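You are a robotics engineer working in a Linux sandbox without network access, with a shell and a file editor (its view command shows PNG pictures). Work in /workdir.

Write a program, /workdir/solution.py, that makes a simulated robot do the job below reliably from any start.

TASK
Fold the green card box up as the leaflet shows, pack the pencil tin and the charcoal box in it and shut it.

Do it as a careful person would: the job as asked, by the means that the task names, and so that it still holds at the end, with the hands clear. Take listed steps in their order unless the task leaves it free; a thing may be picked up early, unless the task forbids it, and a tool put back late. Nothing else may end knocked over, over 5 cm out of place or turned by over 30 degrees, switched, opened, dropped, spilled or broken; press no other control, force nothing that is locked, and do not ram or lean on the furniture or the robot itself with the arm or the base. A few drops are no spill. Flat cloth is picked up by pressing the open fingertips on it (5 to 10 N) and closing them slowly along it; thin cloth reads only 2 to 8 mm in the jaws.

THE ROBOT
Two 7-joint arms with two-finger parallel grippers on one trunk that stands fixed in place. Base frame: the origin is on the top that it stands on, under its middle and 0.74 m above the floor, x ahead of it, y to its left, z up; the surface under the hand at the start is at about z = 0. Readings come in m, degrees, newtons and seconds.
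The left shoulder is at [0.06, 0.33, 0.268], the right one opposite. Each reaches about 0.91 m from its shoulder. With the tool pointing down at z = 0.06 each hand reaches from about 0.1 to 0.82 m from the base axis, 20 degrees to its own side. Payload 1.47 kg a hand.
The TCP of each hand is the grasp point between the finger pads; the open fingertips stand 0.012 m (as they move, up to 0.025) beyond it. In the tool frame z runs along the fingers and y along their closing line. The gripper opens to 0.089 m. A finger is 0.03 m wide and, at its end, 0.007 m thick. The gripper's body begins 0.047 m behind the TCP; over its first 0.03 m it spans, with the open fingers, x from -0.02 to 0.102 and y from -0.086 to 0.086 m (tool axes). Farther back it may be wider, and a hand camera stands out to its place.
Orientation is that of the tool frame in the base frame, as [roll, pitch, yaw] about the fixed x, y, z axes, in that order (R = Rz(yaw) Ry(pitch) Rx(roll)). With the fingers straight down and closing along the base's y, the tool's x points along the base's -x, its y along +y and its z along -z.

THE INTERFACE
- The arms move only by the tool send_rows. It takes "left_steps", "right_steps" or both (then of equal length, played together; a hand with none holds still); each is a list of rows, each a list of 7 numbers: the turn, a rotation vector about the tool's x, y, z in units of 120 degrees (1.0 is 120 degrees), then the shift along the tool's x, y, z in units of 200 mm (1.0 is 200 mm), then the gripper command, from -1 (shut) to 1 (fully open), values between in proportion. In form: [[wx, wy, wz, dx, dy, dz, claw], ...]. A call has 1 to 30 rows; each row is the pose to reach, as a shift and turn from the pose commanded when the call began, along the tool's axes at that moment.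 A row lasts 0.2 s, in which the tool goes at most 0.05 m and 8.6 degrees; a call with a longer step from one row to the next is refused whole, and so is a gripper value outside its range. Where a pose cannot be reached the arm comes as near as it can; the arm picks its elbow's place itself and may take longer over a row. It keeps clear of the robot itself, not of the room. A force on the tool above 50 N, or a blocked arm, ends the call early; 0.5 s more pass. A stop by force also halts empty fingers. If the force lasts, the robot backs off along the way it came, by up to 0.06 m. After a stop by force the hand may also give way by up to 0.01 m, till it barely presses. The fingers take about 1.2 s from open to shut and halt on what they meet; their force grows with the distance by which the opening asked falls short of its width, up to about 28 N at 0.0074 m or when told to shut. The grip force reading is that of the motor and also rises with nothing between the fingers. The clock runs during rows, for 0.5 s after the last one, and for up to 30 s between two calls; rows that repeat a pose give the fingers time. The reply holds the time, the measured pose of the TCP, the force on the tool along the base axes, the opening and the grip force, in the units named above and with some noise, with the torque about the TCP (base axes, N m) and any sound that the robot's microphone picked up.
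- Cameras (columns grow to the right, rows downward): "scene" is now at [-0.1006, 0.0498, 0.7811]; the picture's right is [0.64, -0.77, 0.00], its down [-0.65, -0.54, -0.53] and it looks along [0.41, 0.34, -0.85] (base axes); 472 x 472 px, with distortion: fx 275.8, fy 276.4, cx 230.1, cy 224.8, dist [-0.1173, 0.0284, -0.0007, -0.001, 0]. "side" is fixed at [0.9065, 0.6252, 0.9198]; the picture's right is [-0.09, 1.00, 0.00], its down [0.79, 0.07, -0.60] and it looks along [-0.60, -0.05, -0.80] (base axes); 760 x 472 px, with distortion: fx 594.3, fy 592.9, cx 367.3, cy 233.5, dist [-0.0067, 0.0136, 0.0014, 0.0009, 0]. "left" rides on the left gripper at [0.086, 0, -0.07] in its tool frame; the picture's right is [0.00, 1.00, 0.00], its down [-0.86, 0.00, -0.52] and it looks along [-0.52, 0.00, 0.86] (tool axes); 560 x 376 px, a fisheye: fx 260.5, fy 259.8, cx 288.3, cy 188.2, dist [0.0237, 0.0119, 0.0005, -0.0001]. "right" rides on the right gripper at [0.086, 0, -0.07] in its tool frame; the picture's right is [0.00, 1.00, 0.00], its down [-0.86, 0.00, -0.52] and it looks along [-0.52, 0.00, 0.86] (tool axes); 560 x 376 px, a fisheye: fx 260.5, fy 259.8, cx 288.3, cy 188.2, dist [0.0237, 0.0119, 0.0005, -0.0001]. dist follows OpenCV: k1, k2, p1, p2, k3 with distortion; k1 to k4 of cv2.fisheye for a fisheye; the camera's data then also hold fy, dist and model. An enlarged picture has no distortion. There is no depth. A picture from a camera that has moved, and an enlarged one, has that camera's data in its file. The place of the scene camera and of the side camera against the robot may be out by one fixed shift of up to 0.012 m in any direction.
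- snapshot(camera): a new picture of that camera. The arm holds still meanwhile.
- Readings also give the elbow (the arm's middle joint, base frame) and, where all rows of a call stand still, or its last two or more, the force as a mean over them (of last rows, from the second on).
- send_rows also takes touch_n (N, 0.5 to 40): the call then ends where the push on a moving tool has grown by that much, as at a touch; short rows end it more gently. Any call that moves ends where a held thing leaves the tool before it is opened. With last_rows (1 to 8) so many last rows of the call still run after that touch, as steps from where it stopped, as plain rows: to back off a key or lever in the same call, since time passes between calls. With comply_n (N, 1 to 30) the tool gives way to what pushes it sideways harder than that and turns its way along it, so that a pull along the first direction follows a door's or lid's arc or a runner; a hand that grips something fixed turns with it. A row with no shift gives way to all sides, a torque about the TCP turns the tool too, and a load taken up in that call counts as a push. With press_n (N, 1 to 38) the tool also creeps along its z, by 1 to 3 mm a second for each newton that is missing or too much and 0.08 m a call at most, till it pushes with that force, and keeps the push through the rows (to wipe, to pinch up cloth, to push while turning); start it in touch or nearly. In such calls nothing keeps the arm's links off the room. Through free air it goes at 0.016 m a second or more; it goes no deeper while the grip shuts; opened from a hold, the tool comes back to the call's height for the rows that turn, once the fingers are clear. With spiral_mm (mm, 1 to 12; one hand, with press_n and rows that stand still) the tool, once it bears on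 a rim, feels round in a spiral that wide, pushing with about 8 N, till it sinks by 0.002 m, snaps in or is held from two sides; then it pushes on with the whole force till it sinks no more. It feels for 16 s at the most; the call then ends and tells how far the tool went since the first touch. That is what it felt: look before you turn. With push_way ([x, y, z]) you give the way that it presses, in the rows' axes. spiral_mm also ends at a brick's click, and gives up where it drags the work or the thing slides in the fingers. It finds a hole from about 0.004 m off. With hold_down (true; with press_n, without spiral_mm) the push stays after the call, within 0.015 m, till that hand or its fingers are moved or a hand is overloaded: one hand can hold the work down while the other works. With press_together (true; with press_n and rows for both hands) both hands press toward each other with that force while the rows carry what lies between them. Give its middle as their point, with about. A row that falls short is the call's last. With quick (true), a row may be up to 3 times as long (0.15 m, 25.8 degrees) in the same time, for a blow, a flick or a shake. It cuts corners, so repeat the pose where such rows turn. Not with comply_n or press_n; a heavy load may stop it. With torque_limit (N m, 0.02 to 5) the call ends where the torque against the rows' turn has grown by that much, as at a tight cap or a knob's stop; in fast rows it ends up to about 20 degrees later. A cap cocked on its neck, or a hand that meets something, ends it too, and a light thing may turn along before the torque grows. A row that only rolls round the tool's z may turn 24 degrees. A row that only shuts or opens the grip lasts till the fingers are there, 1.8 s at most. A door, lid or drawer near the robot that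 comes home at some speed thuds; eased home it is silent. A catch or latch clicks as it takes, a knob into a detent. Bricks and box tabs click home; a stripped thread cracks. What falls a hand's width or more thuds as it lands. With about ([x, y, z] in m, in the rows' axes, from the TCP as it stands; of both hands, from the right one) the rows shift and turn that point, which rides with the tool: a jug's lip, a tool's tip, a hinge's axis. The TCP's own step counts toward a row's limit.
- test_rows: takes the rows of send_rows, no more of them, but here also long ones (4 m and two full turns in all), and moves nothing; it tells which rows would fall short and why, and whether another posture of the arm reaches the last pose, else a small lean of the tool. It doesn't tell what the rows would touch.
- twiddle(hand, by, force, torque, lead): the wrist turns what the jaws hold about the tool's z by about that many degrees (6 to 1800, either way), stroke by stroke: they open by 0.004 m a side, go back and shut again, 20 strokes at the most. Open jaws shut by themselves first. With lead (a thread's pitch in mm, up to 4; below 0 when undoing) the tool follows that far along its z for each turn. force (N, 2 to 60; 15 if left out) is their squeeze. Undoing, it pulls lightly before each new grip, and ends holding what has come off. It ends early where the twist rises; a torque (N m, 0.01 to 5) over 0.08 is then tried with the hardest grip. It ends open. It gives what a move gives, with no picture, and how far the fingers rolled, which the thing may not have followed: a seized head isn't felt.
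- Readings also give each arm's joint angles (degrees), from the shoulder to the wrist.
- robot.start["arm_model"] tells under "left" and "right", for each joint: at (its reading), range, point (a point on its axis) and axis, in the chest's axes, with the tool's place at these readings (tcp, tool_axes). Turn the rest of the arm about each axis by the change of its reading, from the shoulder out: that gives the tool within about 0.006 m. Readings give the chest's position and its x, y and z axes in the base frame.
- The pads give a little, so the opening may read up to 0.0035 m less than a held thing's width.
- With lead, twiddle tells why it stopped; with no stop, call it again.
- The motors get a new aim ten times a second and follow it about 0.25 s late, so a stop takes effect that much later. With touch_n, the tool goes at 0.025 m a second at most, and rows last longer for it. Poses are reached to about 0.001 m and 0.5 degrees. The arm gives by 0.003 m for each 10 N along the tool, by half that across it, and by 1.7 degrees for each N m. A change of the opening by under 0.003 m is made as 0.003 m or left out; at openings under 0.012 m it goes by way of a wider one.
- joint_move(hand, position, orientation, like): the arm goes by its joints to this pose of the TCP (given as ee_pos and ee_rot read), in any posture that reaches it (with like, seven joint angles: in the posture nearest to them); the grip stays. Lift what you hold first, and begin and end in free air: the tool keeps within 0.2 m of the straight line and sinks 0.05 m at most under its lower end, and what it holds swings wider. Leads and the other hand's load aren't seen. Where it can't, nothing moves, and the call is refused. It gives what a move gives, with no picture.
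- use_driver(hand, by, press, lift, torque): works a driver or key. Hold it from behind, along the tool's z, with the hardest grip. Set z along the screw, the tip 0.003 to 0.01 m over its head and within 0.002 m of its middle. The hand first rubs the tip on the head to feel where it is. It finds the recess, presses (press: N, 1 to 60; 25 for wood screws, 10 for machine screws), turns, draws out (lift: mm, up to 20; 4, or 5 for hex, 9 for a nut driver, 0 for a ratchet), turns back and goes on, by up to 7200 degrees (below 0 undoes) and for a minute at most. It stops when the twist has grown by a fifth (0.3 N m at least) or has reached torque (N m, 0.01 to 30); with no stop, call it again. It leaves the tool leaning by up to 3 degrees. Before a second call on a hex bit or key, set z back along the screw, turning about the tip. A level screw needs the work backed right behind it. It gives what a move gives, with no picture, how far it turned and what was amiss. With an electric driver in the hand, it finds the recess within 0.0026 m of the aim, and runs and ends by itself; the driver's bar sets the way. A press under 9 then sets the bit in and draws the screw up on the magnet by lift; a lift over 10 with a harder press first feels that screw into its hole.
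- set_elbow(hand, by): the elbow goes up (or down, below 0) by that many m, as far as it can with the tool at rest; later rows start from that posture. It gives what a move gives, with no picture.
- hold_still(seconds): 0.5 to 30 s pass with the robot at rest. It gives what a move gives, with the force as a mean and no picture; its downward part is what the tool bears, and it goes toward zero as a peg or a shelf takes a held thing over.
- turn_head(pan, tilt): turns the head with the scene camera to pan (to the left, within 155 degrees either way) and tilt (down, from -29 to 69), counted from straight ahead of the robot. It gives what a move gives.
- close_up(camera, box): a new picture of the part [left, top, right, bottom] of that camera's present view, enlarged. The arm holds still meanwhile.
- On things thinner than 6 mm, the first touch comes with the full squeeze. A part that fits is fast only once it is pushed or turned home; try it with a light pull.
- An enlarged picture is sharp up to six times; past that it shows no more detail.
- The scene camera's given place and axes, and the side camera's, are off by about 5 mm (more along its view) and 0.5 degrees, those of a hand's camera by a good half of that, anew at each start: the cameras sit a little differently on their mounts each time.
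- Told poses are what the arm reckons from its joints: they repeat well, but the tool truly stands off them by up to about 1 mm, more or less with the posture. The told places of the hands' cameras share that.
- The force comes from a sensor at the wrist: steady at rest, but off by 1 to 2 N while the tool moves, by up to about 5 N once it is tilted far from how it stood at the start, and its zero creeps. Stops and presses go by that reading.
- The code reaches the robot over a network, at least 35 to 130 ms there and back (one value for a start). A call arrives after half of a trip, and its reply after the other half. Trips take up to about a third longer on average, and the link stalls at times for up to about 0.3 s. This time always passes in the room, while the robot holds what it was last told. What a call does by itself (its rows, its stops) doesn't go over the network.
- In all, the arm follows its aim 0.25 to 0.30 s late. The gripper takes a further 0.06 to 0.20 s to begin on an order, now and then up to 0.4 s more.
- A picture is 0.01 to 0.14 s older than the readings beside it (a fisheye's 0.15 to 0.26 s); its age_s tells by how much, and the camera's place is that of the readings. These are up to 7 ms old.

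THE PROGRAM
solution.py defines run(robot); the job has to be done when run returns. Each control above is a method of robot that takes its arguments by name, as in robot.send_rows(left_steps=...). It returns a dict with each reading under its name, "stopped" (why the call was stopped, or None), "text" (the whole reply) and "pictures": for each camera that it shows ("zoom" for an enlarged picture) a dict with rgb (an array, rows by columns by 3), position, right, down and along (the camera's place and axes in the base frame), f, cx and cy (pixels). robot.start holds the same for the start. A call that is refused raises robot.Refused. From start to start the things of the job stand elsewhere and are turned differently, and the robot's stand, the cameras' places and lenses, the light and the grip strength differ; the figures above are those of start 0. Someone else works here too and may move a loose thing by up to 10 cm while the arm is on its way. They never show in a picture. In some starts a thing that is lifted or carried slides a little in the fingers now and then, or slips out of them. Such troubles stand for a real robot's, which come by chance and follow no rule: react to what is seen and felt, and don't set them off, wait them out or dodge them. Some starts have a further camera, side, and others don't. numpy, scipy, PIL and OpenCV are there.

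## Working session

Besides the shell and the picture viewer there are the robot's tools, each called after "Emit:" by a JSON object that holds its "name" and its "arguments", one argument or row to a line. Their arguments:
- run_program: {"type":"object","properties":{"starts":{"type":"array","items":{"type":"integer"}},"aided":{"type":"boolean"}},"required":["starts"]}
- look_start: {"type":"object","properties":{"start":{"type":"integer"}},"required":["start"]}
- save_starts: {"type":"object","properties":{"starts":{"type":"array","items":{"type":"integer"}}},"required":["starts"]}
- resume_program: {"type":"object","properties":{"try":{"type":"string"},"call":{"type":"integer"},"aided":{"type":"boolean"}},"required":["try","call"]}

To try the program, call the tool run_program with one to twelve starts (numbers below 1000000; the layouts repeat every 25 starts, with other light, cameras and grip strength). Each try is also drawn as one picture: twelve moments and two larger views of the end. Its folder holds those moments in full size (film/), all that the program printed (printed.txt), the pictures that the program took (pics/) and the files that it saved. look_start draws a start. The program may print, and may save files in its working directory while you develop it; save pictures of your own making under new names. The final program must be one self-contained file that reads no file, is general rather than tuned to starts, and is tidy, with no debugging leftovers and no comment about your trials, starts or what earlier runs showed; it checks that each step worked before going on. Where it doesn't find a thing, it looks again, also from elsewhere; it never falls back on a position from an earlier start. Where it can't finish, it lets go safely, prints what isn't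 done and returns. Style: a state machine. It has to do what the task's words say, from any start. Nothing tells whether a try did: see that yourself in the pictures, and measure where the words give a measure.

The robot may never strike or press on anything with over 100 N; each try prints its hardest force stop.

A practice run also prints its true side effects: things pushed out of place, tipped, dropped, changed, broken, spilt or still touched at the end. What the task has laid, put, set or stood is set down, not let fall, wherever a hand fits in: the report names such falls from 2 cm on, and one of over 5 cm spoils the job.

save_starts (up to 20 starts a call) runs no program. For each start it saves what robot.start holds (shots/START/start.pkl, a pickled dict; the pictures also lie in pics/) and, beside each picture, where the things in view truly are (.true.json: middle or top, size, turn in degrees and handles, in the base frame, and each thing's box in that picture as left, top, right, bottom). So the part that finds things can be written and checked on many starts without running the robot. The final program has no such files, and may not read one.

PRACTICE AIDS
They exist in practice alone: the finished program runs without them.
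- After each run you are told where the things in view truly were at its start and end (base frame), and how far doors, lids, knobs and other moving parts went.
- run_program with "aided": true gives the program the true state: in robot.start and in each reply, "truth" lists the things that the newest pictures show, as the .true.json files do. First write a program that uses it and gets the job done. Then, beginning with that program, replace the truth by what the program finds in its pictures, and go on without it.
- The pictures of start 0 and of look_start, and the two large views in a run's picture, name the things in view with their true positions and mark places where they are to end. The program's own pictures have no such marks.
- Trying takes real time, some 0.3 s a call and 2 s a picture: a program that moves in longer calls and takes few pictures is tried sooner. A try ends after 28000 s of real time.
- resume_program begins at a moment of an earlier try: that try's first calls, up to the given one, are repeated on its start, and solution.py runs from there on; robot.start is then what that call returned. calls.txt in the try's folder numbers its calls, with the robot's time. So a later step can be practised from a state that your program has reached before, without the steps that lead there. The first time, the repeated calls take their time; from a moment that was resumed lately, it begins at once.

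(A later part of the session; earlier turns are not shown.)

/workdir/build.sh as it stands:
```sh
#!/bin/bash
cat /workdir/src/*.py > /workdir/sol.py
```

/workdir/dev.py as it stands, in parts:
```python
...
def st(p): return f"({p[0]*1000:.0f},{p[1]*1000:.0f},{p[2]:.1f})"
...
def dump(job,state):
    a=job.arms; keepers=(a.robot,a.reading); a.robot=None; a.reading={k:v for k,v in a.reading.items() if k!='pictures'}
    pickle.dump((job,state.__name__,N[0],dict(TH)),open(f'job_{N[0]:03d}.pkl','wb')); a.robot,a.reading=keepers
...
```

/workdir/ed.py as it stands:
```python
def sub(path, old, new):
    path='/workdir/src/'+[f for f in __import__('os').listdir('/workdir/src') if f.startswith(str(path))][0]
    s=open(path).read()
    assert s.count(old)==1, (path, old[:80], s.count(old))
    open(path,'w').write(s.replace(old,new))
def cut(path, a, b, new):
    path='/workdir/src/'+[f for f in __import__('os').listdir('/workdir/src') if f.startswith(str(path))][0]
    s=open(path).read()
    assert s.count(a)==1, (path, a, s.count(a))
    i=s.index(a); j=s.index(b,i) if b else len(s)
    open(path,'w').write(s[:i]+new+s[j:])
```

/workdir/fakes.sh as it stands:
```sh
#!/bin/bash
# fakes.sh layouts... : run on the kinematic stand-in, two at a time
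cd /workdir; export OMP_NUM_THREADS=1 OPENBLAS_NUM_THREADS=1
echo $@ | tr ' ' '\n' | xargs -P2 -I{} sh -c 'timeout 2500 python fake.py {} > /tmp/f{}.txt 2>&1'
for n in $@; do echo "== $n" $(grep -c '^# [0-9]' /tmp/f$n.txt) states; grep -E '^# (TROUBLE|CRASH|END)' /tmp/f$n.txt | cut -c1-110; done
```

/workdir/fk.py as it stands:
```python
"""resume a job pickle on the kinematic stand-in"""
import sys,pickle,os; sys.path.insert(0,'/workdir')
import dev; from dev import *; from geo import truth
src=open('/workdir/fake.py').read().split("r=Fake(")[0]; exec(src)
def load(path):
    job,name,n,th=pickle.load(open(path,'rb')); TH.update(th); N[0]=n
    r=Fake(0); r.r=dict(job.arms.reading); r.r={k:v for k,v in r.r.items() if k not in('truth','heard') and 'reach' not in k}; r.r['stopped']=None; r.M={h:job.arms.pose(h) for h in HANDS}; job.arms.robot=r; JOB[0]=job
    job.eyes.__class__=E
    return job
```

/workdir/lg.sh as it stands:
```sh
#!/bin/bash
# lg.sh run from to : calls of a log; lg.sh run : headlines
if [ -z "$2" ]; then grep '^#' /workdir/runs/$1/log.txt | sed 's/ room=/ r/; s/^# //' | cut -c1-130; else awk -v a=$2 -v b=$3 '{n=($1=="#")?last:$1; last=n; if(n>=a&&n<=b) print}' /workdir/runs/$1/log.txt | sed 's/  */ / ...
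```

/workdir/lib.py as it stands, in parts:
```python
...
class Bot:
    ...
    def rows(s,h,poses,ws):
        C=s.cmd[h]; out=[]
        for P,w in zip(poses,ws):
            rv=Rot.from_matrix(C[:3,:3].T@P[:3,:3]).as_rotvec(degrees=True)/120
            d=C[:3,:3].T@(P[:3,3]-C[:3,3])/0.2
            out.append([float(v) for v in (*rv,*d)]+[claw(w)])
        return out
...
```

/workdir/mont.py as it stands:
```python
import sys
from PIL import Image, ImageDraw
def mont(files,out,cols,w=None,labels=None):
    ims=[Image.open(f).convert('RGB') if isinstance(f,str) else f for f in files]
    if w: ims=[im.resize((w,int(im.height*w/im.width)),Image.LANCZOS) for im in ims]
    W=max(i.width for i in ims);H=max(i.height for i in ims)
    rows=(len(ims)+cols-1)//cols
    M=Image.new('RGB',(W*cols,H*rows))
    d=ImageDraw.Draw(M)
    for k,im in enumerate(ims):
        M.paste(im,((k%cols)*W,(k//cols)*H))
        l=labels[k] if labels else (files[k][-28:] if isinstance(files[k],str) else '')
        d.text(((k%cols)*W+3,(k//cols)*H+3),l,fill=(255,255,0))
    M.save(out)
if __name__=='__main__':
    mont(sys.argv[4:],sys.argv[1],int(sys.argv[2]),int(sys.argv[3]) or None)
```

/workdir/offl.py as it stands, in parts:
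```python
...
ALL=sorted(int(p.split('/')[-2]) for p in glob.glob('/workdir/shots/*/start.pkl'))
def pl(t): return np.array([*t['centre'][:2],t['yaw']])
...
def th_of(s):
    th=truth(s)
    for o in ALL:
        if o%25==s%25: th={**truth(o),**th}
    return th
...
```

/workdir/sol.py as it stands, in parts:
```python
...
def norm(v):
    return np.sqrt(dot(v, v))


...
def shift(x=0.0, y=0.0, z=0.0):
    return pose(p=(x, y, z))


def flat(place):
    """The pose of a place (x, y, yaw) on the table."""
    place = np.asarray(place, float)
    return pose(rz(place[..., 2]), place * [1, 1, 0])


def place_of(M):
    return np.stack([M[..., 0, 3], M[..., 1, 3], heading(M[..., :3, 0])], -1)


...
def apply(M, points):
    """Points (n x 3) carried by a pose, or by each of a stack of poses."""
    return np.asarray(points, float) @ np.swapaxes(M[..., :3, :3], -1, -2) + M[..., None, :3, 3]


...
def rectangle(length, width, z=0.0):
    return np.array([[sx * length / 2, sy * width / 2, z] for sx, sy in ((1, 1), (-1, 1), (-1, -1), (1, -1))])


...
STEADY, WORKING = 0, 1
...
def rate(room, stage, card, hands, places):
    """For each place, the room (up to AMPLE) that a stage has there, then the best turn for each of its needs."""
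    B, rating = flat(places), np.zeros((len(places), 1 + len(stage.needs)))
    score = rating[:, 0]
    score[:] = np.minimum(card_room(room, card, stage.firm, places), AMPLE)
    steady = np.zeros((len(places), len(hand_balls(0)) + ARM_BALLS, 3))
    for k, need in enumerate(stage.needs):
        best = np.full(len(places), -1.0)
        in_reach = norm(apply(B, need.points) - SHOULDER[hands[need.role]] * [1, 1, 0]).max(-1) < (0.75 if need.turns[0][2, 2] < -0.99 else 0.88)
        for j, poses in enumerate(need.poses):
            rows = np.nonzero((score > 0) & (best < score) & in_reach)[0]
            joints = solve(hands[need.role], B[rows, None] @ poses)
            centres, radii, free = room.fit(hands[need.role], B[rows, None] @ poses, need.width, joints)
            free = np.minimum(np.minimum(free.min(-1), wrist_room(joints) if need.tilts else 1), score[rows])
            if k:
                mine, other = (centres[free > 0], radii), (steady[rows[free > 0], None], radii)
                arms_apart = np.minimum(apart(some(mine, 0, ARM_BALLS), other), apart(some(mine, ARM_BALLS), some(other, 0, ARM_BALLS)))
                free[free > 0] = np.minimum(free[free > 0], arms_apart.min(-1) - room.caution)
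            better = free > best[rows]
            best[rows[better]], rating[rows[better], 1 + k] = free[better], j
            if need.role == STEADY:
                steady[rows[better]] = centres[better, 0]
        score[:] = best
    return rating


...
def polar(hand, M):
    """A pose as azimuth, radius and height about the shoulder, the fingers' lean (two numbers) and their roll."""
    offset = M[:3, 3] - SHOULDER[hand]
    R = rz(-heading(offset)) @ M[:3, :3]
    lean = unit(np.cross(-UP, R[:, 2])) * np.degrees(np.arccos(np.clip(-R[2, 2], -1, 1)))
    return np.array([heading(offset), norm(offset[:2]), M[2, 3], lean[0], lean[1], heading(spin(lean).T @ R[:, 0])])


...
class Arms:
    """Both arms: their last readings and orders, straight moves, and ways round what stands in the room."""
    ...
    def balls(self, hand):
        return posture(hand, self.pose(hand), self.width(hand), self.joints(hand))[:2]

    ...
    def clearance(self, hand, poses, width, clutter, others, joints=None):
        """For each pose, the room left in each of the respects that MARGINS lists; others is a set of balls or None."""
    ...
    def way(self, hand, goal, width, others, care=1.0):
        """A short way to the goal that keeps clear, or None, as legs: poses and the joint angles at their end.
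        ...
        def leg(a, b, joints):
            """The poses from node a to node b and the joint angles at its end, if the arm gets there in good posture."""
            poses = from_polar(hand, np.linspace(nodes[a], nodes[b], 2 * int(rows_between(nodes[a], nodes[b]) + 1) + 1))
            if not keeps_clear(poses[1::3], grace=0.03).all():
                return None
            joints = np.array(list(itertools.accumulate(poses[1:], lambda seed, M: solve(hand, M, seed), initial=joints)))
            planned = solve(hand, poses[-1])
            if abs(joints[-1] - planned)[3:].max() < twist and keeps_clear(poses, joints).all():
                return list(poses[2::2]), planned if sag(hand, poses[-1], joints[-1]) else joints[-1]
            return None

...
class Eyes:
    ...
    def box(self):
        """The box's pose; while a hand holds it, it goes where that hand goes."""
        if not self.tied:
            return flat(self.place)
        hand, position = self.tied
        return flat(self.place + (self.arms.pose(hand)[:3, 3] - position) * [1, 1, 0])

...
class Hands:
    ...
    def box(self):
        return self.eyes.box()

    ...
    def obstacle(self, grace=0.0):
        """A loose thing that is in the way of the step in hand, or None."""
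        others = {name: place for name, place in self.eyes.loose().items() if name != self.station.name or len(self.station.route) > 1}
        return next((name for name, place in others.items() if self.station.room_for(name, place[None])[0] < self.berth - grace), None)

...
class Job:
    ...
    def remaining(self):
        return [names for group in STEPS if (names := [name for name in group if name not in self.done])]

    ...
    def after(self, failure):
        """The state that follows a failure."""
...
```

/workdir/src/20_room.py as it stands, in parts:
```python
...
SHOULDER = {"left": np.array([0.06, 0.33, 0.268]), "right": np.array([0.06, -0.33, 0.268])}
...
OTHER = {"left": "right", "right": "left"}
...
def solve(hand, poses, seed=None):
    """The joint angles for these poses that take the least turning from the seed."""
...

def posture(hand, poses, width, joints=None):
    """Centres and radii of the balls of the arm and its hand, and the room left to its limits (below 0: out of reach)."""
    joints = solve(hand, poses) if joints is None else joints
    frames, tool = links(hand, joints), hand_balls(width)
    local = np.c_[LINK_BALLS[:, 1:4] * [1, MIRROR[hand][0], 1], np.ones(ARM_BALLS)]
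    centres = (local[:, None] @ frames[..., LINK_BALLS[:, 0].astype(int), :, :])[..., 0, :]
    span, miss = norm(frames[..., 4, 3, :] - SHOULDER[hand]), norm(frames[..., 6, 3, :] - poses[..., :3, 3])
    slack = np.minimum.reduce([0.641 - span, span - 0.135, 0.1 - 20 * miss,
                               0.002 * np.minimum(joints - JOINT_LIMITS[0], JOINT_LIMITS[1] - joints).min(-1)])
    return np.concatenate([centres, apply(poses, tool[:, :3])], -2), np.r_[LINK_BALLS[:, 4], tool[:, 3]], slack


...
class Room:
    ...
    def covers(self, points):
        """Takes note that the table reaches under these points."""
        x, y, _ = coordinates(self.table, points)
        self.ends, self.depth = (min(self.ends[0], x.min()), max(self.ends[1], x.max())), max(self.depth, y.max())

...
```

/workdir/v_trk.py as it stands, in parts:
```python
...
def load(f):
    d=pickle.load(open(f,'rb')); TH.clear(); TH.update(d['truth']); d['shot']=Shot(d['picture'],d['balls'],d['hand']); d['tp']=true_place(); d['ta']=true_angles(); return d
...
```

```bash
cd /workdir; export OMP_NUM_THREADS=1 OPENBLAS_NUM_THREADS=1; cat > /tmp/e.py <<'EOF'
from ed import *
sub(30,'''            joints = solve(hands[need.role], B[rows, None] @ poses)
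''','''            joints = (solve_in_turn if need.role == WORKING and leans else solve)(hands[need.role], B[rows, None] @ poses)
''')
sub(30,'''        best = np.full(len(places), -1.0)
        in_reach = norm(apply(B, need.points) - SHOULDER[hands[need.role]] * [1, 1, 0]).max(-1) < (0.75 if need.turns[0][2, 2] < -0.99 else 0.88)
''','''        best, leans = np.full(len(places), -1.0), need.turns[0][2, 2] > -0.99
        in_reach = norm(apply(B, need.points) - SHOULDER[hands[need.role]] * [1, 1, 0]).max(-1) < (0.88 if leans else 0.75)
''')
sub(20,'''def posture(hand''','''def solve_in_turn(hand, poses, seed=None):
    """The joint angles as the arm goes through a row of poses, or through each of a stack of such rows."""
    joints = []
    for M in np.moveaxis(poses, -3, 0):
        joints.append(seed := solve(hand, M, seed))
    return np.stack(joints, -2)


def posture(hand''')
sub(40,'''            joints = np.array(list(itertools.accumulate(poses[1:], lambda seed, M: solve(hand, M, seed), initial=joints)))
''','''            joints = np.vstack([joints, solve_in_turn(hand, poses[1:], joints)])
''')
EOF
python /tmp/e.py; ./build.sh; ./fakes.sh 19 7; grep -h AUDIT /tmp/f19.txt /tmp/f7.txt; grep -h "crease.*\(back wall\|lid\)" /tmp/f19.txt /tmp/f7.txt; ls runs | grep "start4$\|start104\|start129\|start1$\|start126\|start5$"; ./lg.sh 072_start4 | cut -c1-120 | head -30; cat offl.py
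```

```text
== 19 23 states
# END missing [] t=679 calls=472 wall=47 cpu=46
== 7 22 states
# END missing [] t=717 calls=491 wall=42 cpu=41
# 350 t=495 crease  [back wall] v0 by right room=24 at (407,543,157.6)
# 446 t=638 crease  [lid] v0 by right room=24 at (367,483,157.6)
# 382 t=536 crease  [back wall] v0 by right room=24 at (444,526,150.4)
# 465 t=678 crease  [lid] v0 by right room=24 at (404,466,150.4)
057_start4
057_start5
072_start1
072_start4
072_start5
077_start126
081_start4
14 t=22 clear pencil tin [right side] v0 by left r14 at (12,-156,-167.7) -> (332,230,-262.9)
TROUBLE at 36 in clear: the right arm was stopped: stopped in row 1 (right hand): the held thing left the tool; the comm
43 t=94 clear pencil tin [right side] v0 by left r14 at (11,-155,-167.6) -> (325,225,-262.9)
64 t=160 shift_box  [right side] v0 by left r14 at (11,-155,-167.6) -> (325,225,-262.9)
80 t=215 shift_box  [right side] v0 by left r16 at (24,-132,-167.3) -> (324,228,-262.6)
TROUBLE at 92 in shift_box: the right arm finds no clear way
95 t=272 shift_box  [right side] v0 by left r15 at (23,-137,-167.3) -> (329,229,-262.6)
113 t=329 shift_box  [right side] v0 by left r15 at (19,-87,-165.1) -> (333,227,-264.9)
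122 t=372 shift_box  [right side] v0 by left r16 at (65,-39,-158.6) -> (331,227,-263.6)
146 t=432 shift_box  [right side] v0 by left r14 at (92,-75,-170.6) -> (326,225,-262.9)
165 t=488 shift_box  [right side] v0 by left r14 at (103,-30,-167.2) -> (329,230,-262.5)
184 t=545 shift_box  [right side] v0 by left r15 at (114,-50,-173.2) -> (334,230,-260.9)
205 t=606 shift_box  [right side] v0 by left r15 at (100,-52,-179.5) -> (334,228,-262.0)
216 t=651 shift_box  [right side] v0 by left r14 at (100,18,-175.9) -> (340,232,-260.6)
227 t=701 shift_box  [right side] v0 by left r14 at (71,24,169.4) -> (325,224,96.7)
246 t=760 shift_box  [right side] v0 by left r14 at (99,75,169.8) -> (333,229,100.0)
268 t=823 shift_box  [right side] v0 by left r16 at (71,86,155.6) -> (325,226,95.6)
283 t=875 shift_box  [right side] v0 by left r16 at (134,127,157.2) -> (328,227,97.2)
294 t=924 shift_box  [right side] v0 by left r14 at (119,131,150.8) -> (333,231,100.6)
307 t=973 shift_box  [right side] v0 by left r16 at (108,134,144.3) -> (328,228,97.0)
320 t=1022 shift_box  [right side] v0 by left r15 at (93,112,136.9) -> (327,226,97.2)
345 t=1086 shift_box  [right side] v1 by left r15 at (136,143,136.3) -> (296,283,14.0)
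358 t=1130 shift_box  [right side] v1 by left r15 at (135,181,138.1) -> (289,281,15.8)
379 t=1188 shift_box  [right side] v1 by left r20 at (118,159,131.1) -> (284,279,8.9)
389 t=1231 shift_box  [right side] v1 by left r24 at (100,137,124.6) -> (286,283,4.6)
405 t=1289 shift_box  [right side] v1 by left r24 at (74,108,113.7) -> (294,288,1.2)
436 t=1367 shift_box  [right side] v0 by left r11 at (70,120,107.0) -> (343,240,107.0)
TROUBLE at 439 in shift_box: the right arm finds no clear way
442 t=1388 shift_box  [right side] v0 by left r11 at (71,121,106.5) -> (351,241,106.5)
TROUBLE at 442 in shift_box: the right arm finds no clear way
import sys,glob,time,pickle; sys.path.insert(0,'/workdir')
from sol import *
from geo import truth
np.set_printoptions(precision=3,suppress=True,linewidth=200)
ALL=sorted(int(p.split('/')[-2]) for p in glob.glob('/workdir/shots/*/start.pkl'))
def pl(t): return np.array([*t['centre'][:2],t['yaw']])
def nominal_table(s):
    if s%25 in(1,4,5): return flat((-0.12,0,-90))
    return flat((0.06,0.33,-135))@shift(0,-0.088)
def nominal_room(s,th,st):
    tb=nominal_table(s); L=flat(pl(th['leaflet']))
    P=[apply(L,rectangle(.42,.193)),apply(flat(pl(th['green card box'])),rectangle(.27,.37))]
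    P+=[apply(flat(pl(th[n])),rectangle(*ITEMS[n][:2])) for n in ITEMS]+[SHOULDER[h]+rectangle(.12,.12) for h in HANDS]
    r=Room(tb,.75,L); r.covers(np.vstack(P)); return r
def world(s):
    th=truth(s); return nominal_room(s,th,None),th
def st(p): d=p[:2]-[0.06,0.33]; return f"(s{(d[0]+d[1])*70.7:.0f} t{(d[0]-d[1])*70.7:.0f} {p[2]:.0f})"
def th_of(s):
    th=truth(s)
    for o in ALL:
        if o%25==s%25: th={**truth(o),**th}
    return th
def world(s):
    th=th_of(s); return nominal_room(s,th,None),th
```

```bash
cd /workdir; export OMP_NUM_THREADS=1 OPENBLAS_NUM_THREADS=1; ls /tmp/fk/4 | head -3; grep '^#' /tmp/f4.txt | grep -v "AUDIT\|OK" | cut -c1-130 | head -40; python d_map.py /tmp/fk/4/job_002.pkl map "right side" "left side" "right front ear" "front wall" "back wall"
```

```text
job_002.pkl
job_020.pkl
job_037.pkl
# 2 t=2 clear charcoal box [left side] v1 by right room=11 at (12,-157,-167.0) -> (178,-483,-194.8)
# 20 t=32 shift_box  [left side] v1 by right room=11 at (12,-157,-167.0) -> (178,-483,-194.8)
# 37 t=60 shift_box  [left side] v1 by right room=11 at (52,-217,-167.0) -> (178,-483,-194.8)
# 48 t=75 shift_box  [left side] v1 by right room=11 at (92,-277,-167.0) -> (178,-483,-194.8)
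# 59 t=90 shift_box  [left side] v1 by right room=11 at (132,-337,-167.0) -> (178,-483,-194.8)
# 70 t=105 shift_box  [left side] v1 by right room=12 at (144,-360,-174.5) -> (184,-500,-179.7)
# 84 t=126 shift_box  [left side] v1 by right room=12 at (164,-420,-174.5) -> (184,-500,-179.7)
# 104 t=153 shift_box  [left side] v1 by right room=12 at (164,-480,-174.5) -> (184,-500,-179.7)
# 121 t=178 shift_box  [left side] v1 by right room=10 at (167,-489,-177.1) -> (187,-499,-177.1)
# 138 t=201 crease  [left side] v1 by right room=10 at (187,-499,-177.1)
# 174 t=251 clear charcoal box [right side] v1 by right room=20 at (187,-499,-177.1) -> (253,-459,-129.9)
# 198 t=288 shift_box  [right side] v1 by right room=22 at (187,-499,-177.1) -> (267,-459,-129.9)
# 212 t=306 crease  [right side] v1 by right room=22 at (267,-459,-129.9)
# 250 t=355 shift_box  [right back ear] v1 by right room=9 at (267,-459,-129.9) -> (261,-445,-147.1)
# 267 t=376 crease  [left back ear] v1 by right room=10 at (261,-445,-147.1)
# 297 t=415 crease  [right back ear] v1 by right room=9 at (261,-445,-147.1)
# TROUBLE at 297 in crease: the right arm finds no clear way
# 304 t=422 shift_box  [right back ear] v1 by right room=12 at (261,-445,-147.1) -> (261,-459,-152.4)
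# 323 t=445 crease  [right back ear] v1 by right room=12 at (261,-459,-152.4)
# TROUBLE at 354 in choose: found no place with room for the right front ear
# TROUBLE at 355 in recover: the right arm finds nowhere to rest
# TROUBLE at 362 in choose: found no place with room for the right front ear
# TROUBLE at 366 in choose: found no place with room for the right front ear
# TROUBLE at 370 in choose: found no place with room for the right front ear
# END missing ['right front ear', 'left front ear', 'front wall', 'right wing', 'left wing', 'flap', 'back wall', 'pencil tin', 'c
```

View /tmp/a.png

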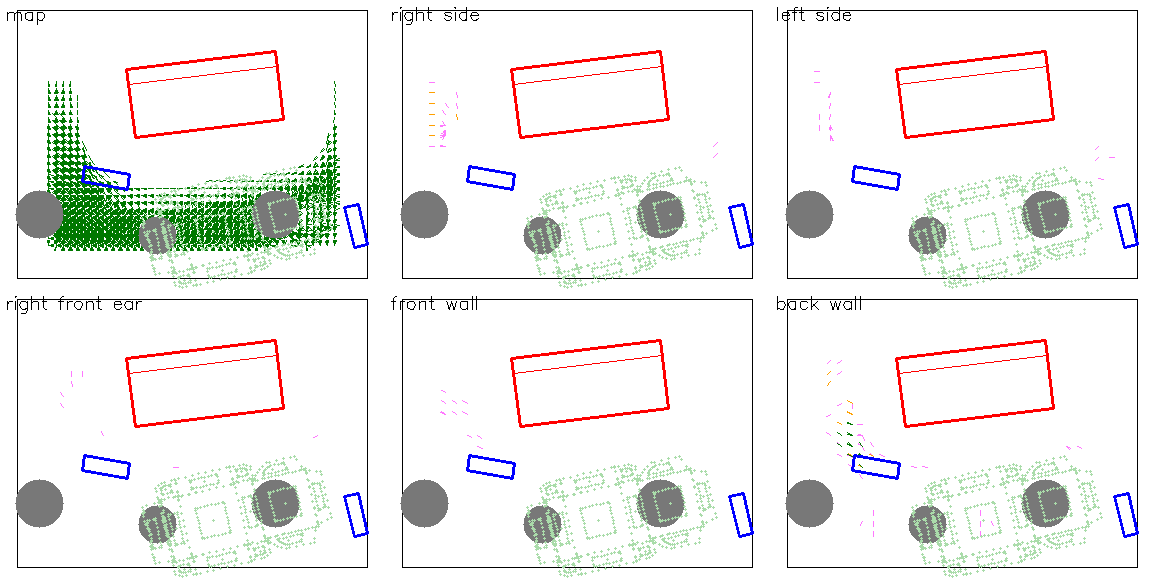

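```bash
cd /workdir; ls shots/4/pics shots/1/pics shots/5/pics | tr '\n' ' '; ls shots/*/pics/*side.png | head -30 | tr '\n' ' '; python - <<'EOF'
from PIL import Image
import glob
fs=['start0/pics/000_side.png']+[f for s in (4,1,5) for f in glob.glob(f'shots/{s}/pics/*.png') if 'scene' in f or 'side' in f]
print(fs)
EOF
python mont.py /tmp/a.png 2 640 start0/pics/000_side.png shots/4/pics/*scene.png shots/1/pics/*scene.png shots/5/pics/*scene.png
```

```text
shots/1/pics: 000_left.json 000_left.png 000_left.true.json 000_right.json 000_right.png 000_right.true.json 000_scene.json 000_scene.png 000_scene.true.json 000_side.json 000_side.png 000_side.true.json  shots/4/pics: 000_left.json 000_left.png 000_left.true.json 000_right.json 000_right.png 000_right.true.json 000_scene.json 000_scene.png 000_scene.true.json 000_side.json 000_side.png 000_side.true.json  shots/5/pics: 000_left.json 000_left.png 000_left.true.json 000_right.json 000_right.png 000_right.true.json 000_scene.json 000_scene.png 000_scene.true.json 000_side.json 000_side.png 000_side.true.json shots/0/pics/000_side.png shots/1/pics/000_side.png shots/10/pics/000_side.png shots/11/pics/000_side.png shots/12/pics/000_side.png shots/13/pics/000_side.png shots/14/pics/000_side.png shots/149/pics/000_side.png shots/15/pics/000_side.png shots/16/pics/000_side.png shots/17/pics/000_side.png shots/18/pics/000_side.png shots/19/pics/000_side.png shots/2/pics/000_side.png shots/20/pics/000_side.png shots/2000/pics/000_side.png shots/2001/pics/000_side.png shots/2002/pics/000_side.png shots/2004/pics/000_side.png shots/2005/pics/000_side.png shots/2007/pics/000_side.png shots/2008/pics/000_side.png shots/2009/pics/000_side.png shots/2010/pics/000_side.png shots/2011/pics/000_side.png shots/2012/pics/000_side.png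 shots/2014/pics/000_side.png shots/2015/pics/000_side.png shots/2016/pics/000_side.png shots/2017/pics/000_side.png ['start0/pics/000_side.png', 'shots/4/pics/000_scene.png', 'shots/4/pics/000_side.png', 'shots/1/pics/000_scene.png', 'shots/1/pics/000_side.png', 'shots/5/pics/000_scene.png', 'shots/5/pics/000_side.png']
```

View /tmp/a.png

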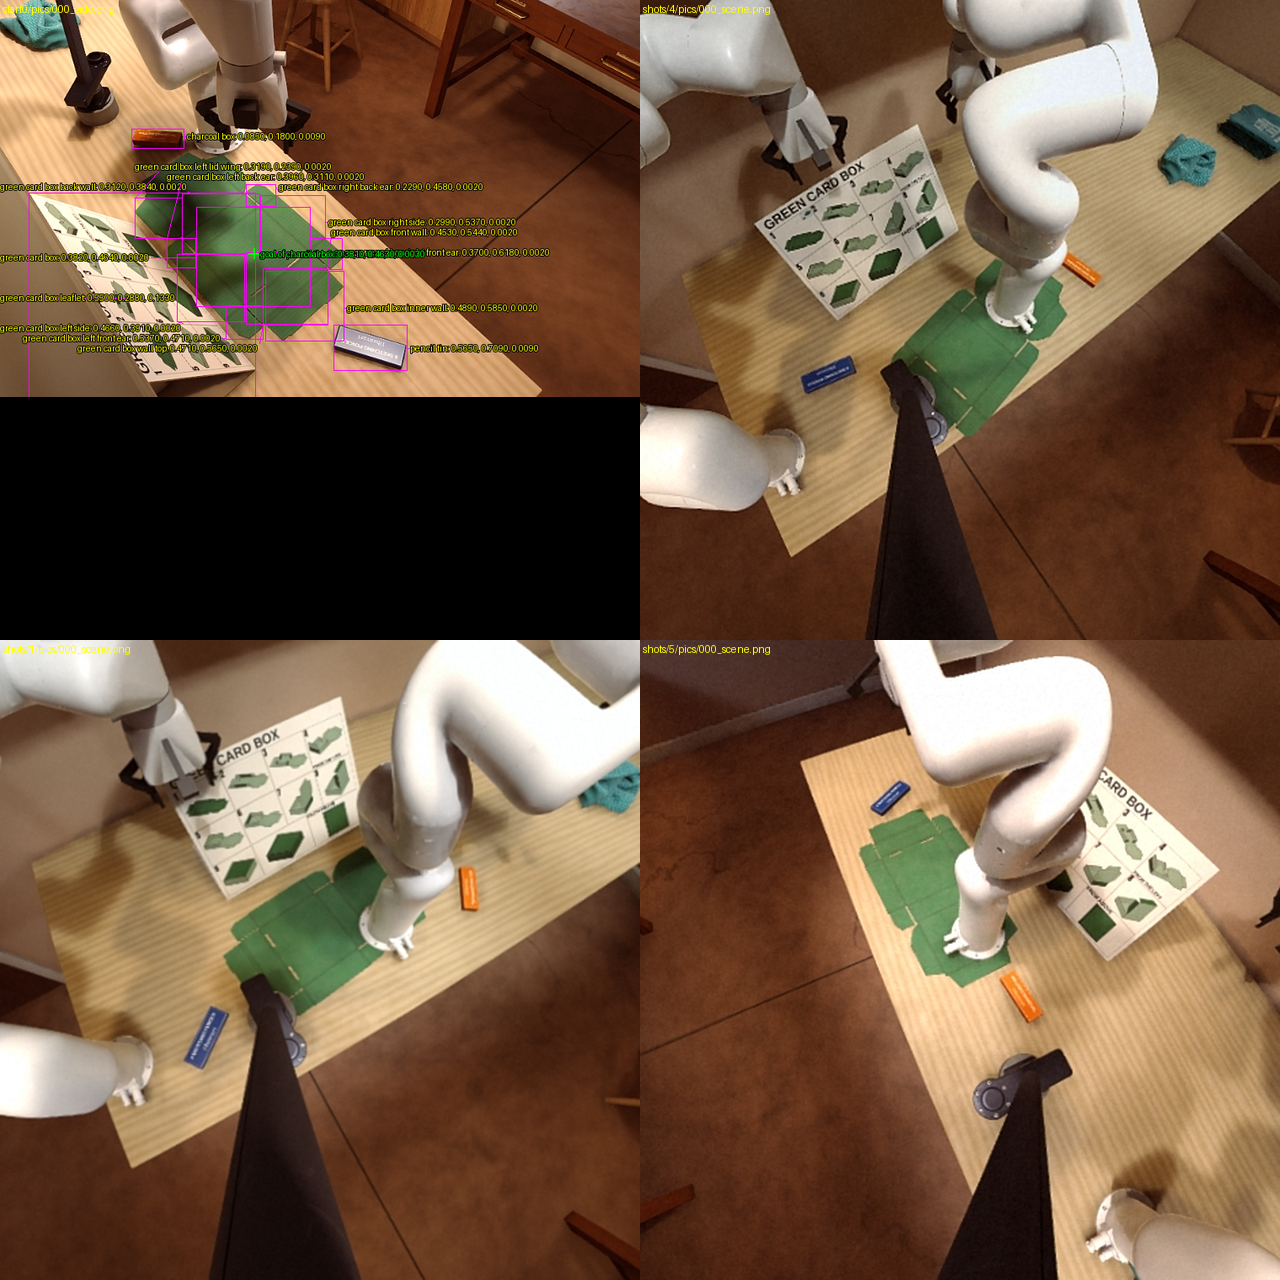

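```bash
cd /workdir; export OMP_NUM_THREADS=1; cat > /tmp/v.py <<'EOF'
import sys; sys.path.insert(0,'/workdir')
from offl import *
import json
from PIL import Image
out=[]
for s in ALL:
    if s>30 : continue
    L=np.linalg.inv(flat(pl(th_of(s)['leaflet'])))
    for cam in('side','left','right'):
        f=f'/workdir/shots/{s}/pics/000_{cam}'
        try: j=json.load(open(f+'.json')); t=json.load(open(f+'.true.json'))
        except Exception as e: continue
        p=apply(L,[j['position']])[0]
        T=t if isinstance(t,list) else t.get('things',t)
        b=[x for x in T if 'leaflet' in x['name']]
        if b and -0.87*(p[1]+.099)+.493*p[2]<0.1: out.append((s,cam,np.round(p,2),{k:v for k,v in b[0].items() if 'box' in k or 'pix' in k}))
for o in out: print(o)
EOF
python /tmp/v.py | cut -c1-140
```

```text
(0, 'right', array([0.28, 0.1 , 0.31]), {'box': [325, -38, 570, 426]})
(6, 'right', array([ 0.09, -0.  ,  0.33]), {'box': [-10, -113, 427, 352]})
(7, 'right', array([0.27, 0.04, 0.38]), {'box': [287, 19, 479, 353]})
(11, 'right', array([0.37, 0.05, 0.39]), {'box': [328, 61, 507, 375]})
(12, 'right', array([ 0.15, -0.01,  0.31]), {'box': [-10, -27, 448, 346]})
(13, 'right', array([0.08, 0.09, 0.31]), {'box': [212, -119, 534, 398]})
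(14, 'right', array([0.16, 0.04, 0.38]), {'box': [180, -37, 475, 335]})
(16, 'right', array([ 0.3 , -0.02,  0.3 ]), {'box': [251, 75, 457, 360]})
(18, 'right', array([0.22, 0.04, 0.4 ]), {'box': [256, 9, 436, 289]})
(19, 'right', array([0.26, 0.07, 0.4 ]), {'box': [287, 28, 440, 294]})
(20, 'right', array([ 0.35, -0.02,  0.32]), {'box': [281, 102, 465, 365]})
(22, 'right', array([ 0.39, -0.02,  0.33]), {'box': [320, 101, 526, 384]})
(24, 'right', array([0.14, 0.08, 0.38]), {'box': [202, -119, 489, 345]})
```

```bash
cd /workdir; python mont.py /tmp/a.png 2 560 shots/0/pics/000_right.png shots/22/pics/000_right.png shots/11/pics/000_right.png shots/13/pics/000_right.png
```

```text
(no output)
```

View /tmp/a.png

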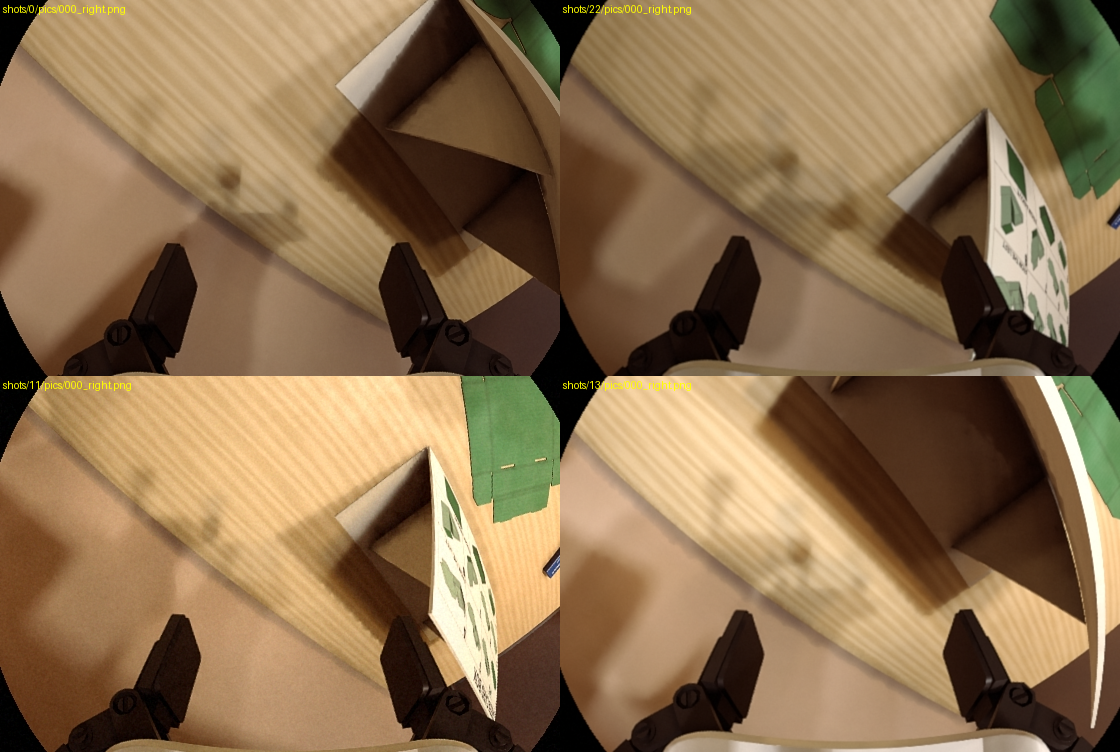

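```bash
cd /workdir; export OMP_NUM_THREADS=1 OPENBLAS_NUM_THREADS=1; cat > t_lf.py <<'EOF'
from fk import *
job=load(os.path.abspath(sys.argv[1])); os.makedirs('/tmp/wk'+sys.argv[3],exist_ok=True); os.chdir('/tmp/wk'+sys.argv[3])
room=job.arms.room; print('#',st(place_of(room.leaflet)),room.ends); room.leaflet=shift(y=float(sys.argv[2]))@room.leaflet; room.covers(apply(room.leaflet,rectangle(.42,.193)))
state=job.choose
while state:
    S=job.hands.station; name=state.__name__
    if S and name in('crease','pack','shift_box','clear'): print('#',name,job.hands.obstacle() or '',S.name,S.hands[1],round(S.room*1000),st(place_of(job.eyes.box())),'->',st(S.place),flush=True)
    try: state=state()
    except Failed as f: print('# TROUBLE',name,f); state=job.after(f)
print('# END',job.remaining())
EOF
(timeout 560 python t_lf.py /tmp/fk/4/job_002.pkl -0.35 a > /tmp/a4.txt 2>&1 &  timeout 560 python t_lf.py /tmp/fk/1/job_002.pkl -0.35 b > /tmp/a1.txt 2>&1; wait); grep '^#' /tmp/a4.txt | cut -c1-100; echo; grep '^#' /tmp/a1.txt | cut -c1-100
```

```text
# (395,-135,-83.0) (np.float64(-0.39), np.float64(0.5884477168556917))
# clear pencil tin left side left 24 (12,-157,-167.0) -> (222,123,-167.0)
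# shift_box  left side left 24 (12,-157,-167.0) -> (222,123,-167.0)
# shift_box  left side left 24 (12,-115,-167.0) -> (222,125,-167.0)
# shift_box  left side right 15 (42,-55,-167.0) -> (205,52,-167.0)
# shift_box  left side left 24 (82,5,-167.0) -> (222,125,-167.0)
# shift_box  left side left 24 (142,55,-167.0) -> (222,125,-167.0)
# crease  left side left 13 (202,105,-167.0) -> (202,105,-167.0)
# shift_box  right side left 24 (202,105,-167.0) -> (368,159,-209.8)
# crease  right side left 24 (368,159,150.3) -> (368,159,150.3)
# crease  left back ear right 24 (368,159,150.3) -> (368,159,150.3)
# TROUBLE crease the right arm finds no clear way
# crease  left back ear right 21 (368,159,150.3) -> (368,159,150.3)
# TROUBLE crease the right arm finds no clear way
# crease  left back ear right 15 (368,159,150.3) -> (368,159,150.3)
# TROUBLE crease the right arm finds no clear way
# crease  left back ear right 9 (368,159,150.3) -> (368,159,150.3)
# TROUBLE crease the right arm finds no clear way
# crease  left back ear right 23 (368,159,150.3) -> (368,159,150.3)
# TROUBLE crease the right arm finds no clear way
# crease  left back ear right 17 (368,159,150.3) -> (368,159,150.3)
# TROUBLE crease the right arm finds no clear way
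# crease  left back ear right 11 (368,159,150.3) -> (368,159,150.3)
# TROUBLE crease the right arm finds no clear way
# crease  left back ear right 24 (368,159,150.3) -> (368,159,150.3)
# TROUBLE crease the right arm finds no clear way
# crease  left back ear right 19 (368,159,150.3) -> (368,159,150.3)
# TROUBLE crease the right arm finds no clear way
# crease  left back ear right 13 (368,159,150.3) -> (368,159,150.3)
# TROUBLE crease the right arm finds no clear way
# crease  left back ear right 7 (368,159,150.3) -> (368,159,150.3)
# TROUBLE crease the right arm finds no clear way
# crease  left back ear right 21 (368,159,150.3) -> (368,159,150.3)
# TROUBLE crease the right arm finds no clear way
# crease  left back ear right 15 (368,159,150.3) -> (368,159,150.3)
# TROUBLE crease the right arm finds no clear way
# crease  left back ear right 9 (368,159,150.3) -> (368,159,150.3)
# TROUBLE crease the right arm finds no clear way
# crease  left back ear right 23 (368,159,150.3) -> (368,159,150.3)
# TROUBLE crease the right arm finds no clear way
# crease  left back ear right 17 (368,159,150.3) -> (368,159,150.3)
# TROUBLE crease the right arm finds no clear way
# crease  left back ear right 11 (368,159,150.3) -> (368,159,150.3)
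# TROUBLE crease the right arm finds no clear way
# crease  left back ear right 24 (368,159,150.3) -> (368,159,150.3)
# TROUBLE crease the right arm finds no clear way
# crease  left back ear right 19 (368,159,150.3) -> (368,159,150.3)
# TROUBLE crease the right arm finds no clear way
# crease  left back ear right 13 (368,159,150.3) -> (368,159,150.3)
# TROUBLE crease the right arm finds no clear way
# crease  left back ear right 7 (368,159,150.3) -> (368,159,150.3)
# TROUBLE crease the right arm finds no clear way
# crease  left back ear right 21 (368,159,150.3) -> (368,159,150.3)
# TROUBLE crease the right arm finds no clear way
# crease  left back ear right 15 (368,159,150.3) -> (368,159,150.3)
# TROUBLE crease the right arm finds no clear way
# crease  left back ear right 9 (368,159,150.3) -> (368,159,150.3)
# TROUBLE crease the right arm finds no clear way
# crease  left back ear right 23 (368,159,150.3) -> (368,159,150.3)
# TROUBLE crease the right arm finds no clear way
# crease  left back ear right 17 (368,159,150.3) -> (368,159,150.3)
# TROUBLE crease the right arm finds no clear way
# crease  left back ear right 11 (368,159,150.3) -> (368,159,150.3)
# TROUBLE crease the right arm finds no clear way
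# crease  left back ear right 24 (368,159,150.3) -> (368,159,150.3)
# TROUBLE crease the right arm finds no clear way
# crease  left back ear right 19 (368,159,150.3) -> (368,159,150.3)
# TROUBLE crease the right arm finds no clear way
# crease  left back ear right 13 (368,159,150.3) -> (368,159,150.3)
# TROUBLE crease the right arm finds no clear way
# crease  left back ear right 7 (368,159,150.3) -> (368,159,150.3)
# TROUBLE crease the right arm finds no clear way
# clear pencil tin left back ear right 21 (368,159,150.3) -> (368,159,150.3)
# TROUBLE moved things don't come to lie where they should
# crease  left back ear right 21 (368,159,150.3) -> (368,159,150.3)
# TROUBLE crease the right arm finds no clear way
# crease  left back ear right 15 (368,159,150.3) -> (368,159,150.3)
# TROUBLE crease the right arm finds no clear way
# shift_box  left back ear right 14 (368,159,150.3) -> (422,165,152.5)
# TROUBLE moved things don't come to lie where they should
# crease  left back ear right 14 (422,165,152.5) -> (422,165,152.5)
# TROUBLE crease the right arm finds no clear way
# END [['right back ear', 'left back ear'], ['right front ear', 'left front ear'], ['front wall'], [

# (414,-231,-85.0) (np.float64(-0.39), np.float64(0.6139053058281136))
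# clear pencil tin left side left 24 (122,-154,-173.3) -> (252,-24,-173.3)
# shift_box  left side right 24 (122,-154,-173.3) -> (212,-1,-173.3)
# shift_box  left side right 24 (132,-84,-173.3) -> (212,-1,-173.3)
# crease  left side left 12 (182,-34,-173.3) -> (182,-34,-173.3)
# AUDIT 80 hold:1632 left side right lim 1 [ -7. -50.  23.]
# AUDIT 81 hold:1634 left side right lim 0 [ -7. -50.  15.]
# AUDIT 82 hold:1639 left side right lim 0 [ -7. -50.  15.]
# shift_box  right side right 24 (182,-34,-173.3) -> (302,-74,-128.3)
# crease  right side right 24 (302,-74,-128.3) -> (302,-74,-128.3)
# crease  right back ear right 17 (302,-74,-128.3) -> (302,-74,-128.3)
# crease  left back ear right 17 (302,-74,-128.3) -> (302,-74,-128.3)
# crease  right front ear left 20 (302,-74,-128.3) -> (302,-74,-128.3)
# crease  left front ear left 20 (302,-74,-128.3) -> (302,-74,-128.3)
# clear pencil tin front wall left 14 (302,-74,-128.3) -> (336,92,-175.5)
# shift_box  front wall left 14 (302,-74,-128.3) -> (336,92,-175.5)
# crease  front wall left 14 (336,92,-175.5) -> (336,92,-175.5)
# crease  right wing right 24 (336,92,-175.5) -> (336,92,-175.5)
# crease  left wing right 24 (336,92,-175.5) -> (336,92,-175.5)
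# crease  flap right 24 (336,92,-175.5) -> (336,92,-175.5)
# shift_box  back wall right 15 (336,92,-175.5) -> (342,232,-165.8)
# crease  back wall right 15 (342,232,-165.8) -> (342,232,-165.8)
# pack  pencil tin left 24 (342,232,-165.8) -> (342,232,-165.8)
# pack  charcoal box left 24 (342,232,-165.8) -> (342,232,-165.8)
# TROUBLE pack the right arm finds no clear way
# pack  charcoal box left 24 (342,232,-165.8) -> (342,232,-165.8)
# TROUBLE pack the right arm finds no clear way
# pack  charcoal box left 24 (342,232,-165.8) -> (342,232,-165.8)
# TROUBLE pack the right arm finds no clear way
# pack  charcoal box left 24 (342,232,-165.8) -> (342,232,-165.8)
# TROUBLE pack the right arm finds no clear way
# pack  charcoal box left 24 (342,232,-165.8) -> (342,232,-165.8)
# TROUBLE pack the right arm finds no clear way
# pack  charcoal box left 24 (342,232,-165.8) -> (342,232,-165.8)
# TROUBLE pack the right arm finds no clear way
# pack  charcoal box left 24 (342,232,-165.8) -> (342,232,-165.8)
# TROUBLE pack the right arm finds no clear way
# pack  charcoal box left 24 (342,232,-165.8) -> (342,232,-165.8)
# TROUBLE pack the right arm finds no clear way
# pack  charcoal box left 24 (342,232,-165.8) -> (342,232,-165.8)
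# TROUBLE pack the right arm finds no clear way
# pack  charcoal box left 24 (342,232,-165.8) -> (342,232,-165.8)
# TROUBLE pack the right arm finds no clear way
# pack  charcoal box left 24 (342,232,-165.8) -> (342,232,-165.8)
# TROUBLE pack the right arm finds no clear way
# pack  charcoal box left 24 (342,232,-165.8) -> (342,232,-165.8)
# TROUBLE pack the right arm finds no clear way
# pack  charcoal box left 24 (342,232,-165.8) -> (342,232,-165.8)
# TROUBLE pack the right arm finds no clear way
# pack  charcoal box left 24 (342,232,-165.8) -> (342,232,-165.8)
# TROUBLE pack the right arm finds no clear way
# pack  charcoal box left 24 (342,232,-165.8) -> (342,232,-165.8)
# TROUBLE pack the right arm finds no clear way
# pack  charcoal box left 24 (342,232,-165.8) -> (342,232,-165.8)
# TROUBLE pack the right arm finds no clear way
# pack  charcoal box left 24 (342,232,-165.8) -> (342,232,-165.8)
# TROUBLE pack the right arm finds no clear way
# pack  charcoal box left 24 (342,232,-165.8) -> (342,232,-165.8)
# TROUBLE pack the right arm finds no clear way
# pack  charcoal box left 24 (342,232,-165.8) -> (342,232,-165.8)
# TROUBLE pack the right arm finds no clear way
# pack  charcoal box left 24 (342,232,-165.8) -> (342,232,-165.8)
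# TROUBLE pack the right arm finds no clear way
# pack  charcoal box left 24 (342,232,-165.8) -> (342,232,-165.8)
# TROUBLE pack the right arm finds no clear way
# pack  charcoal box left 24 (342,232,-165.8) -> (342,232,-165.8)
# TROUBLE pack the right arm finds no clear way
# pack  charcoal box left 24 (342,232,-165.8) -> (342,232,-165.8)
# TROUBLE pack the right arm finds no clear way
# pack  charcoal box left 24 (342,232,-165.8) -> (342,232,-165.8)
# TROUBLE pack the right arm finds no clear way
# pack  charcoal box left 24 (342,232,-165.8) -> (342,232,-165.8)
```

```bash
cd /workdir; export OMP_NUM_THREADS=1 OPENBLAS_NUM_THREADS=1; cat > t_lf.py <<'EOF'
from fk import *
job=load(os.path.abspath(sys.argv[1])); os.makedirs('/tmp/wk'+sys.argv[3],exist_ok=True); os.chdir('/tmp/wk'+sys.argv[3])
room=job.arms.room; room.leaflet=shift(y=float(sys.argv[2]))@room.leaflet; room.covers(apply(room.leaflet,rectangle(.42,.193)))
_t=Arms.travel
def travel(self,hand,goal,width,then=()):
    try: return _t(self,hand,goal,width,then)
    except Cramped:
        ends=np.array([self.aim[hand],goal]); print('# FAILED',hand,N[0],[f.function for f in inspect.stack(0)][1:4],'busy',self.busy,'loaded',self.loaded)
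        for M in ends: print('#',polar(hand,M),np.round(solve(hand,M)))
        print('# now',np.round(self.joints(hand)),'other',polar(OTHER[hand],self.aim[OTHER[hand]]))
        for r in self.clearance(hand,ends,width,self.clutter(),self.balls(OTHER[hand])): print('#',np.round(r*1000))
        print('# alone',bool(self.way(hand,goal,width,None)),bool(self.way(hand,goal,width,None,.6)))
        self.robot=None; self.reading.pop('pictures',0); pickle.dump((job,hand,goal,width),open('stuck.pkl','wb')); sys.exit()
Arms.travel=travel
state=job.choose
while state:
    try: state=state()
    except Failed as f: print('# TROUBLE',f); state=job.after(f)
EOF
(timeout 560 python t_lf.py /tmp/fk/4/job_002.pkl -0.35 a > /tmp/a4.txt 2>&1 &  timeout 560 python t_lf.py /tmp/fk/1/job_002.pkl -0.35 b > /tmp/a1.txt 2>&1; wait); grep '^#' /tmp/a4.txt | cut -c1-150 | tail -8; echo; grep '^#' /tmp/a1.txt | cut -c1-150 | tail -8
```

```text
# FAILED right 180 ['approach', 'ear', 'crease'] busy left loaded None
# [-85.      0.4     0.2    -0.     -0.      1.369] [-85. -11.  -0. 134.  -0.  57.  -1.]
# [ 41.769   0.503   0.1     0.     -0.    108.481] [  42.   16.    0.  119.    0.   45. -108.]
# now [-85. -11.  -0. 134.  -0.  57.  -1.] other [-66.939   0.437   0.032  46.631   5.882  97.189]
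# [100. 215. 275. 329. 266. 486. 177. 219. 432.  67.]
# [100. 225. 164. 208. 134. 296.  77.  36. 129.  40.]
# alone True True

# AUDIT 82 hold:1639 left side right lim 0 [ -7. -50.  15.]
# FAILED right 469 ['pick', 'park', 'pack'] busy None loaded None
# [ 39.551   0.462   0.136  49.785  -4.636 174.679] [  9.  16.  10. 121.  49.  69. 136.]
# [ -94.844    0.237    0.118    0.       0.    -119.156] [-95. -41.  -0. 171.  -0.  50. 119.]
# now [ 23.  16.  -4. 121.  53.  71. 134.] other [-17.792   0.267   0.123   4.242  -6.783  32.022]
# [ 49. 224. 107. 192.  64. 234.  85.  12. 173. 391.]
# [ 39.  74. 254. 348. 526. 470.  95.  75. 601. 357.]
# alone False False
```

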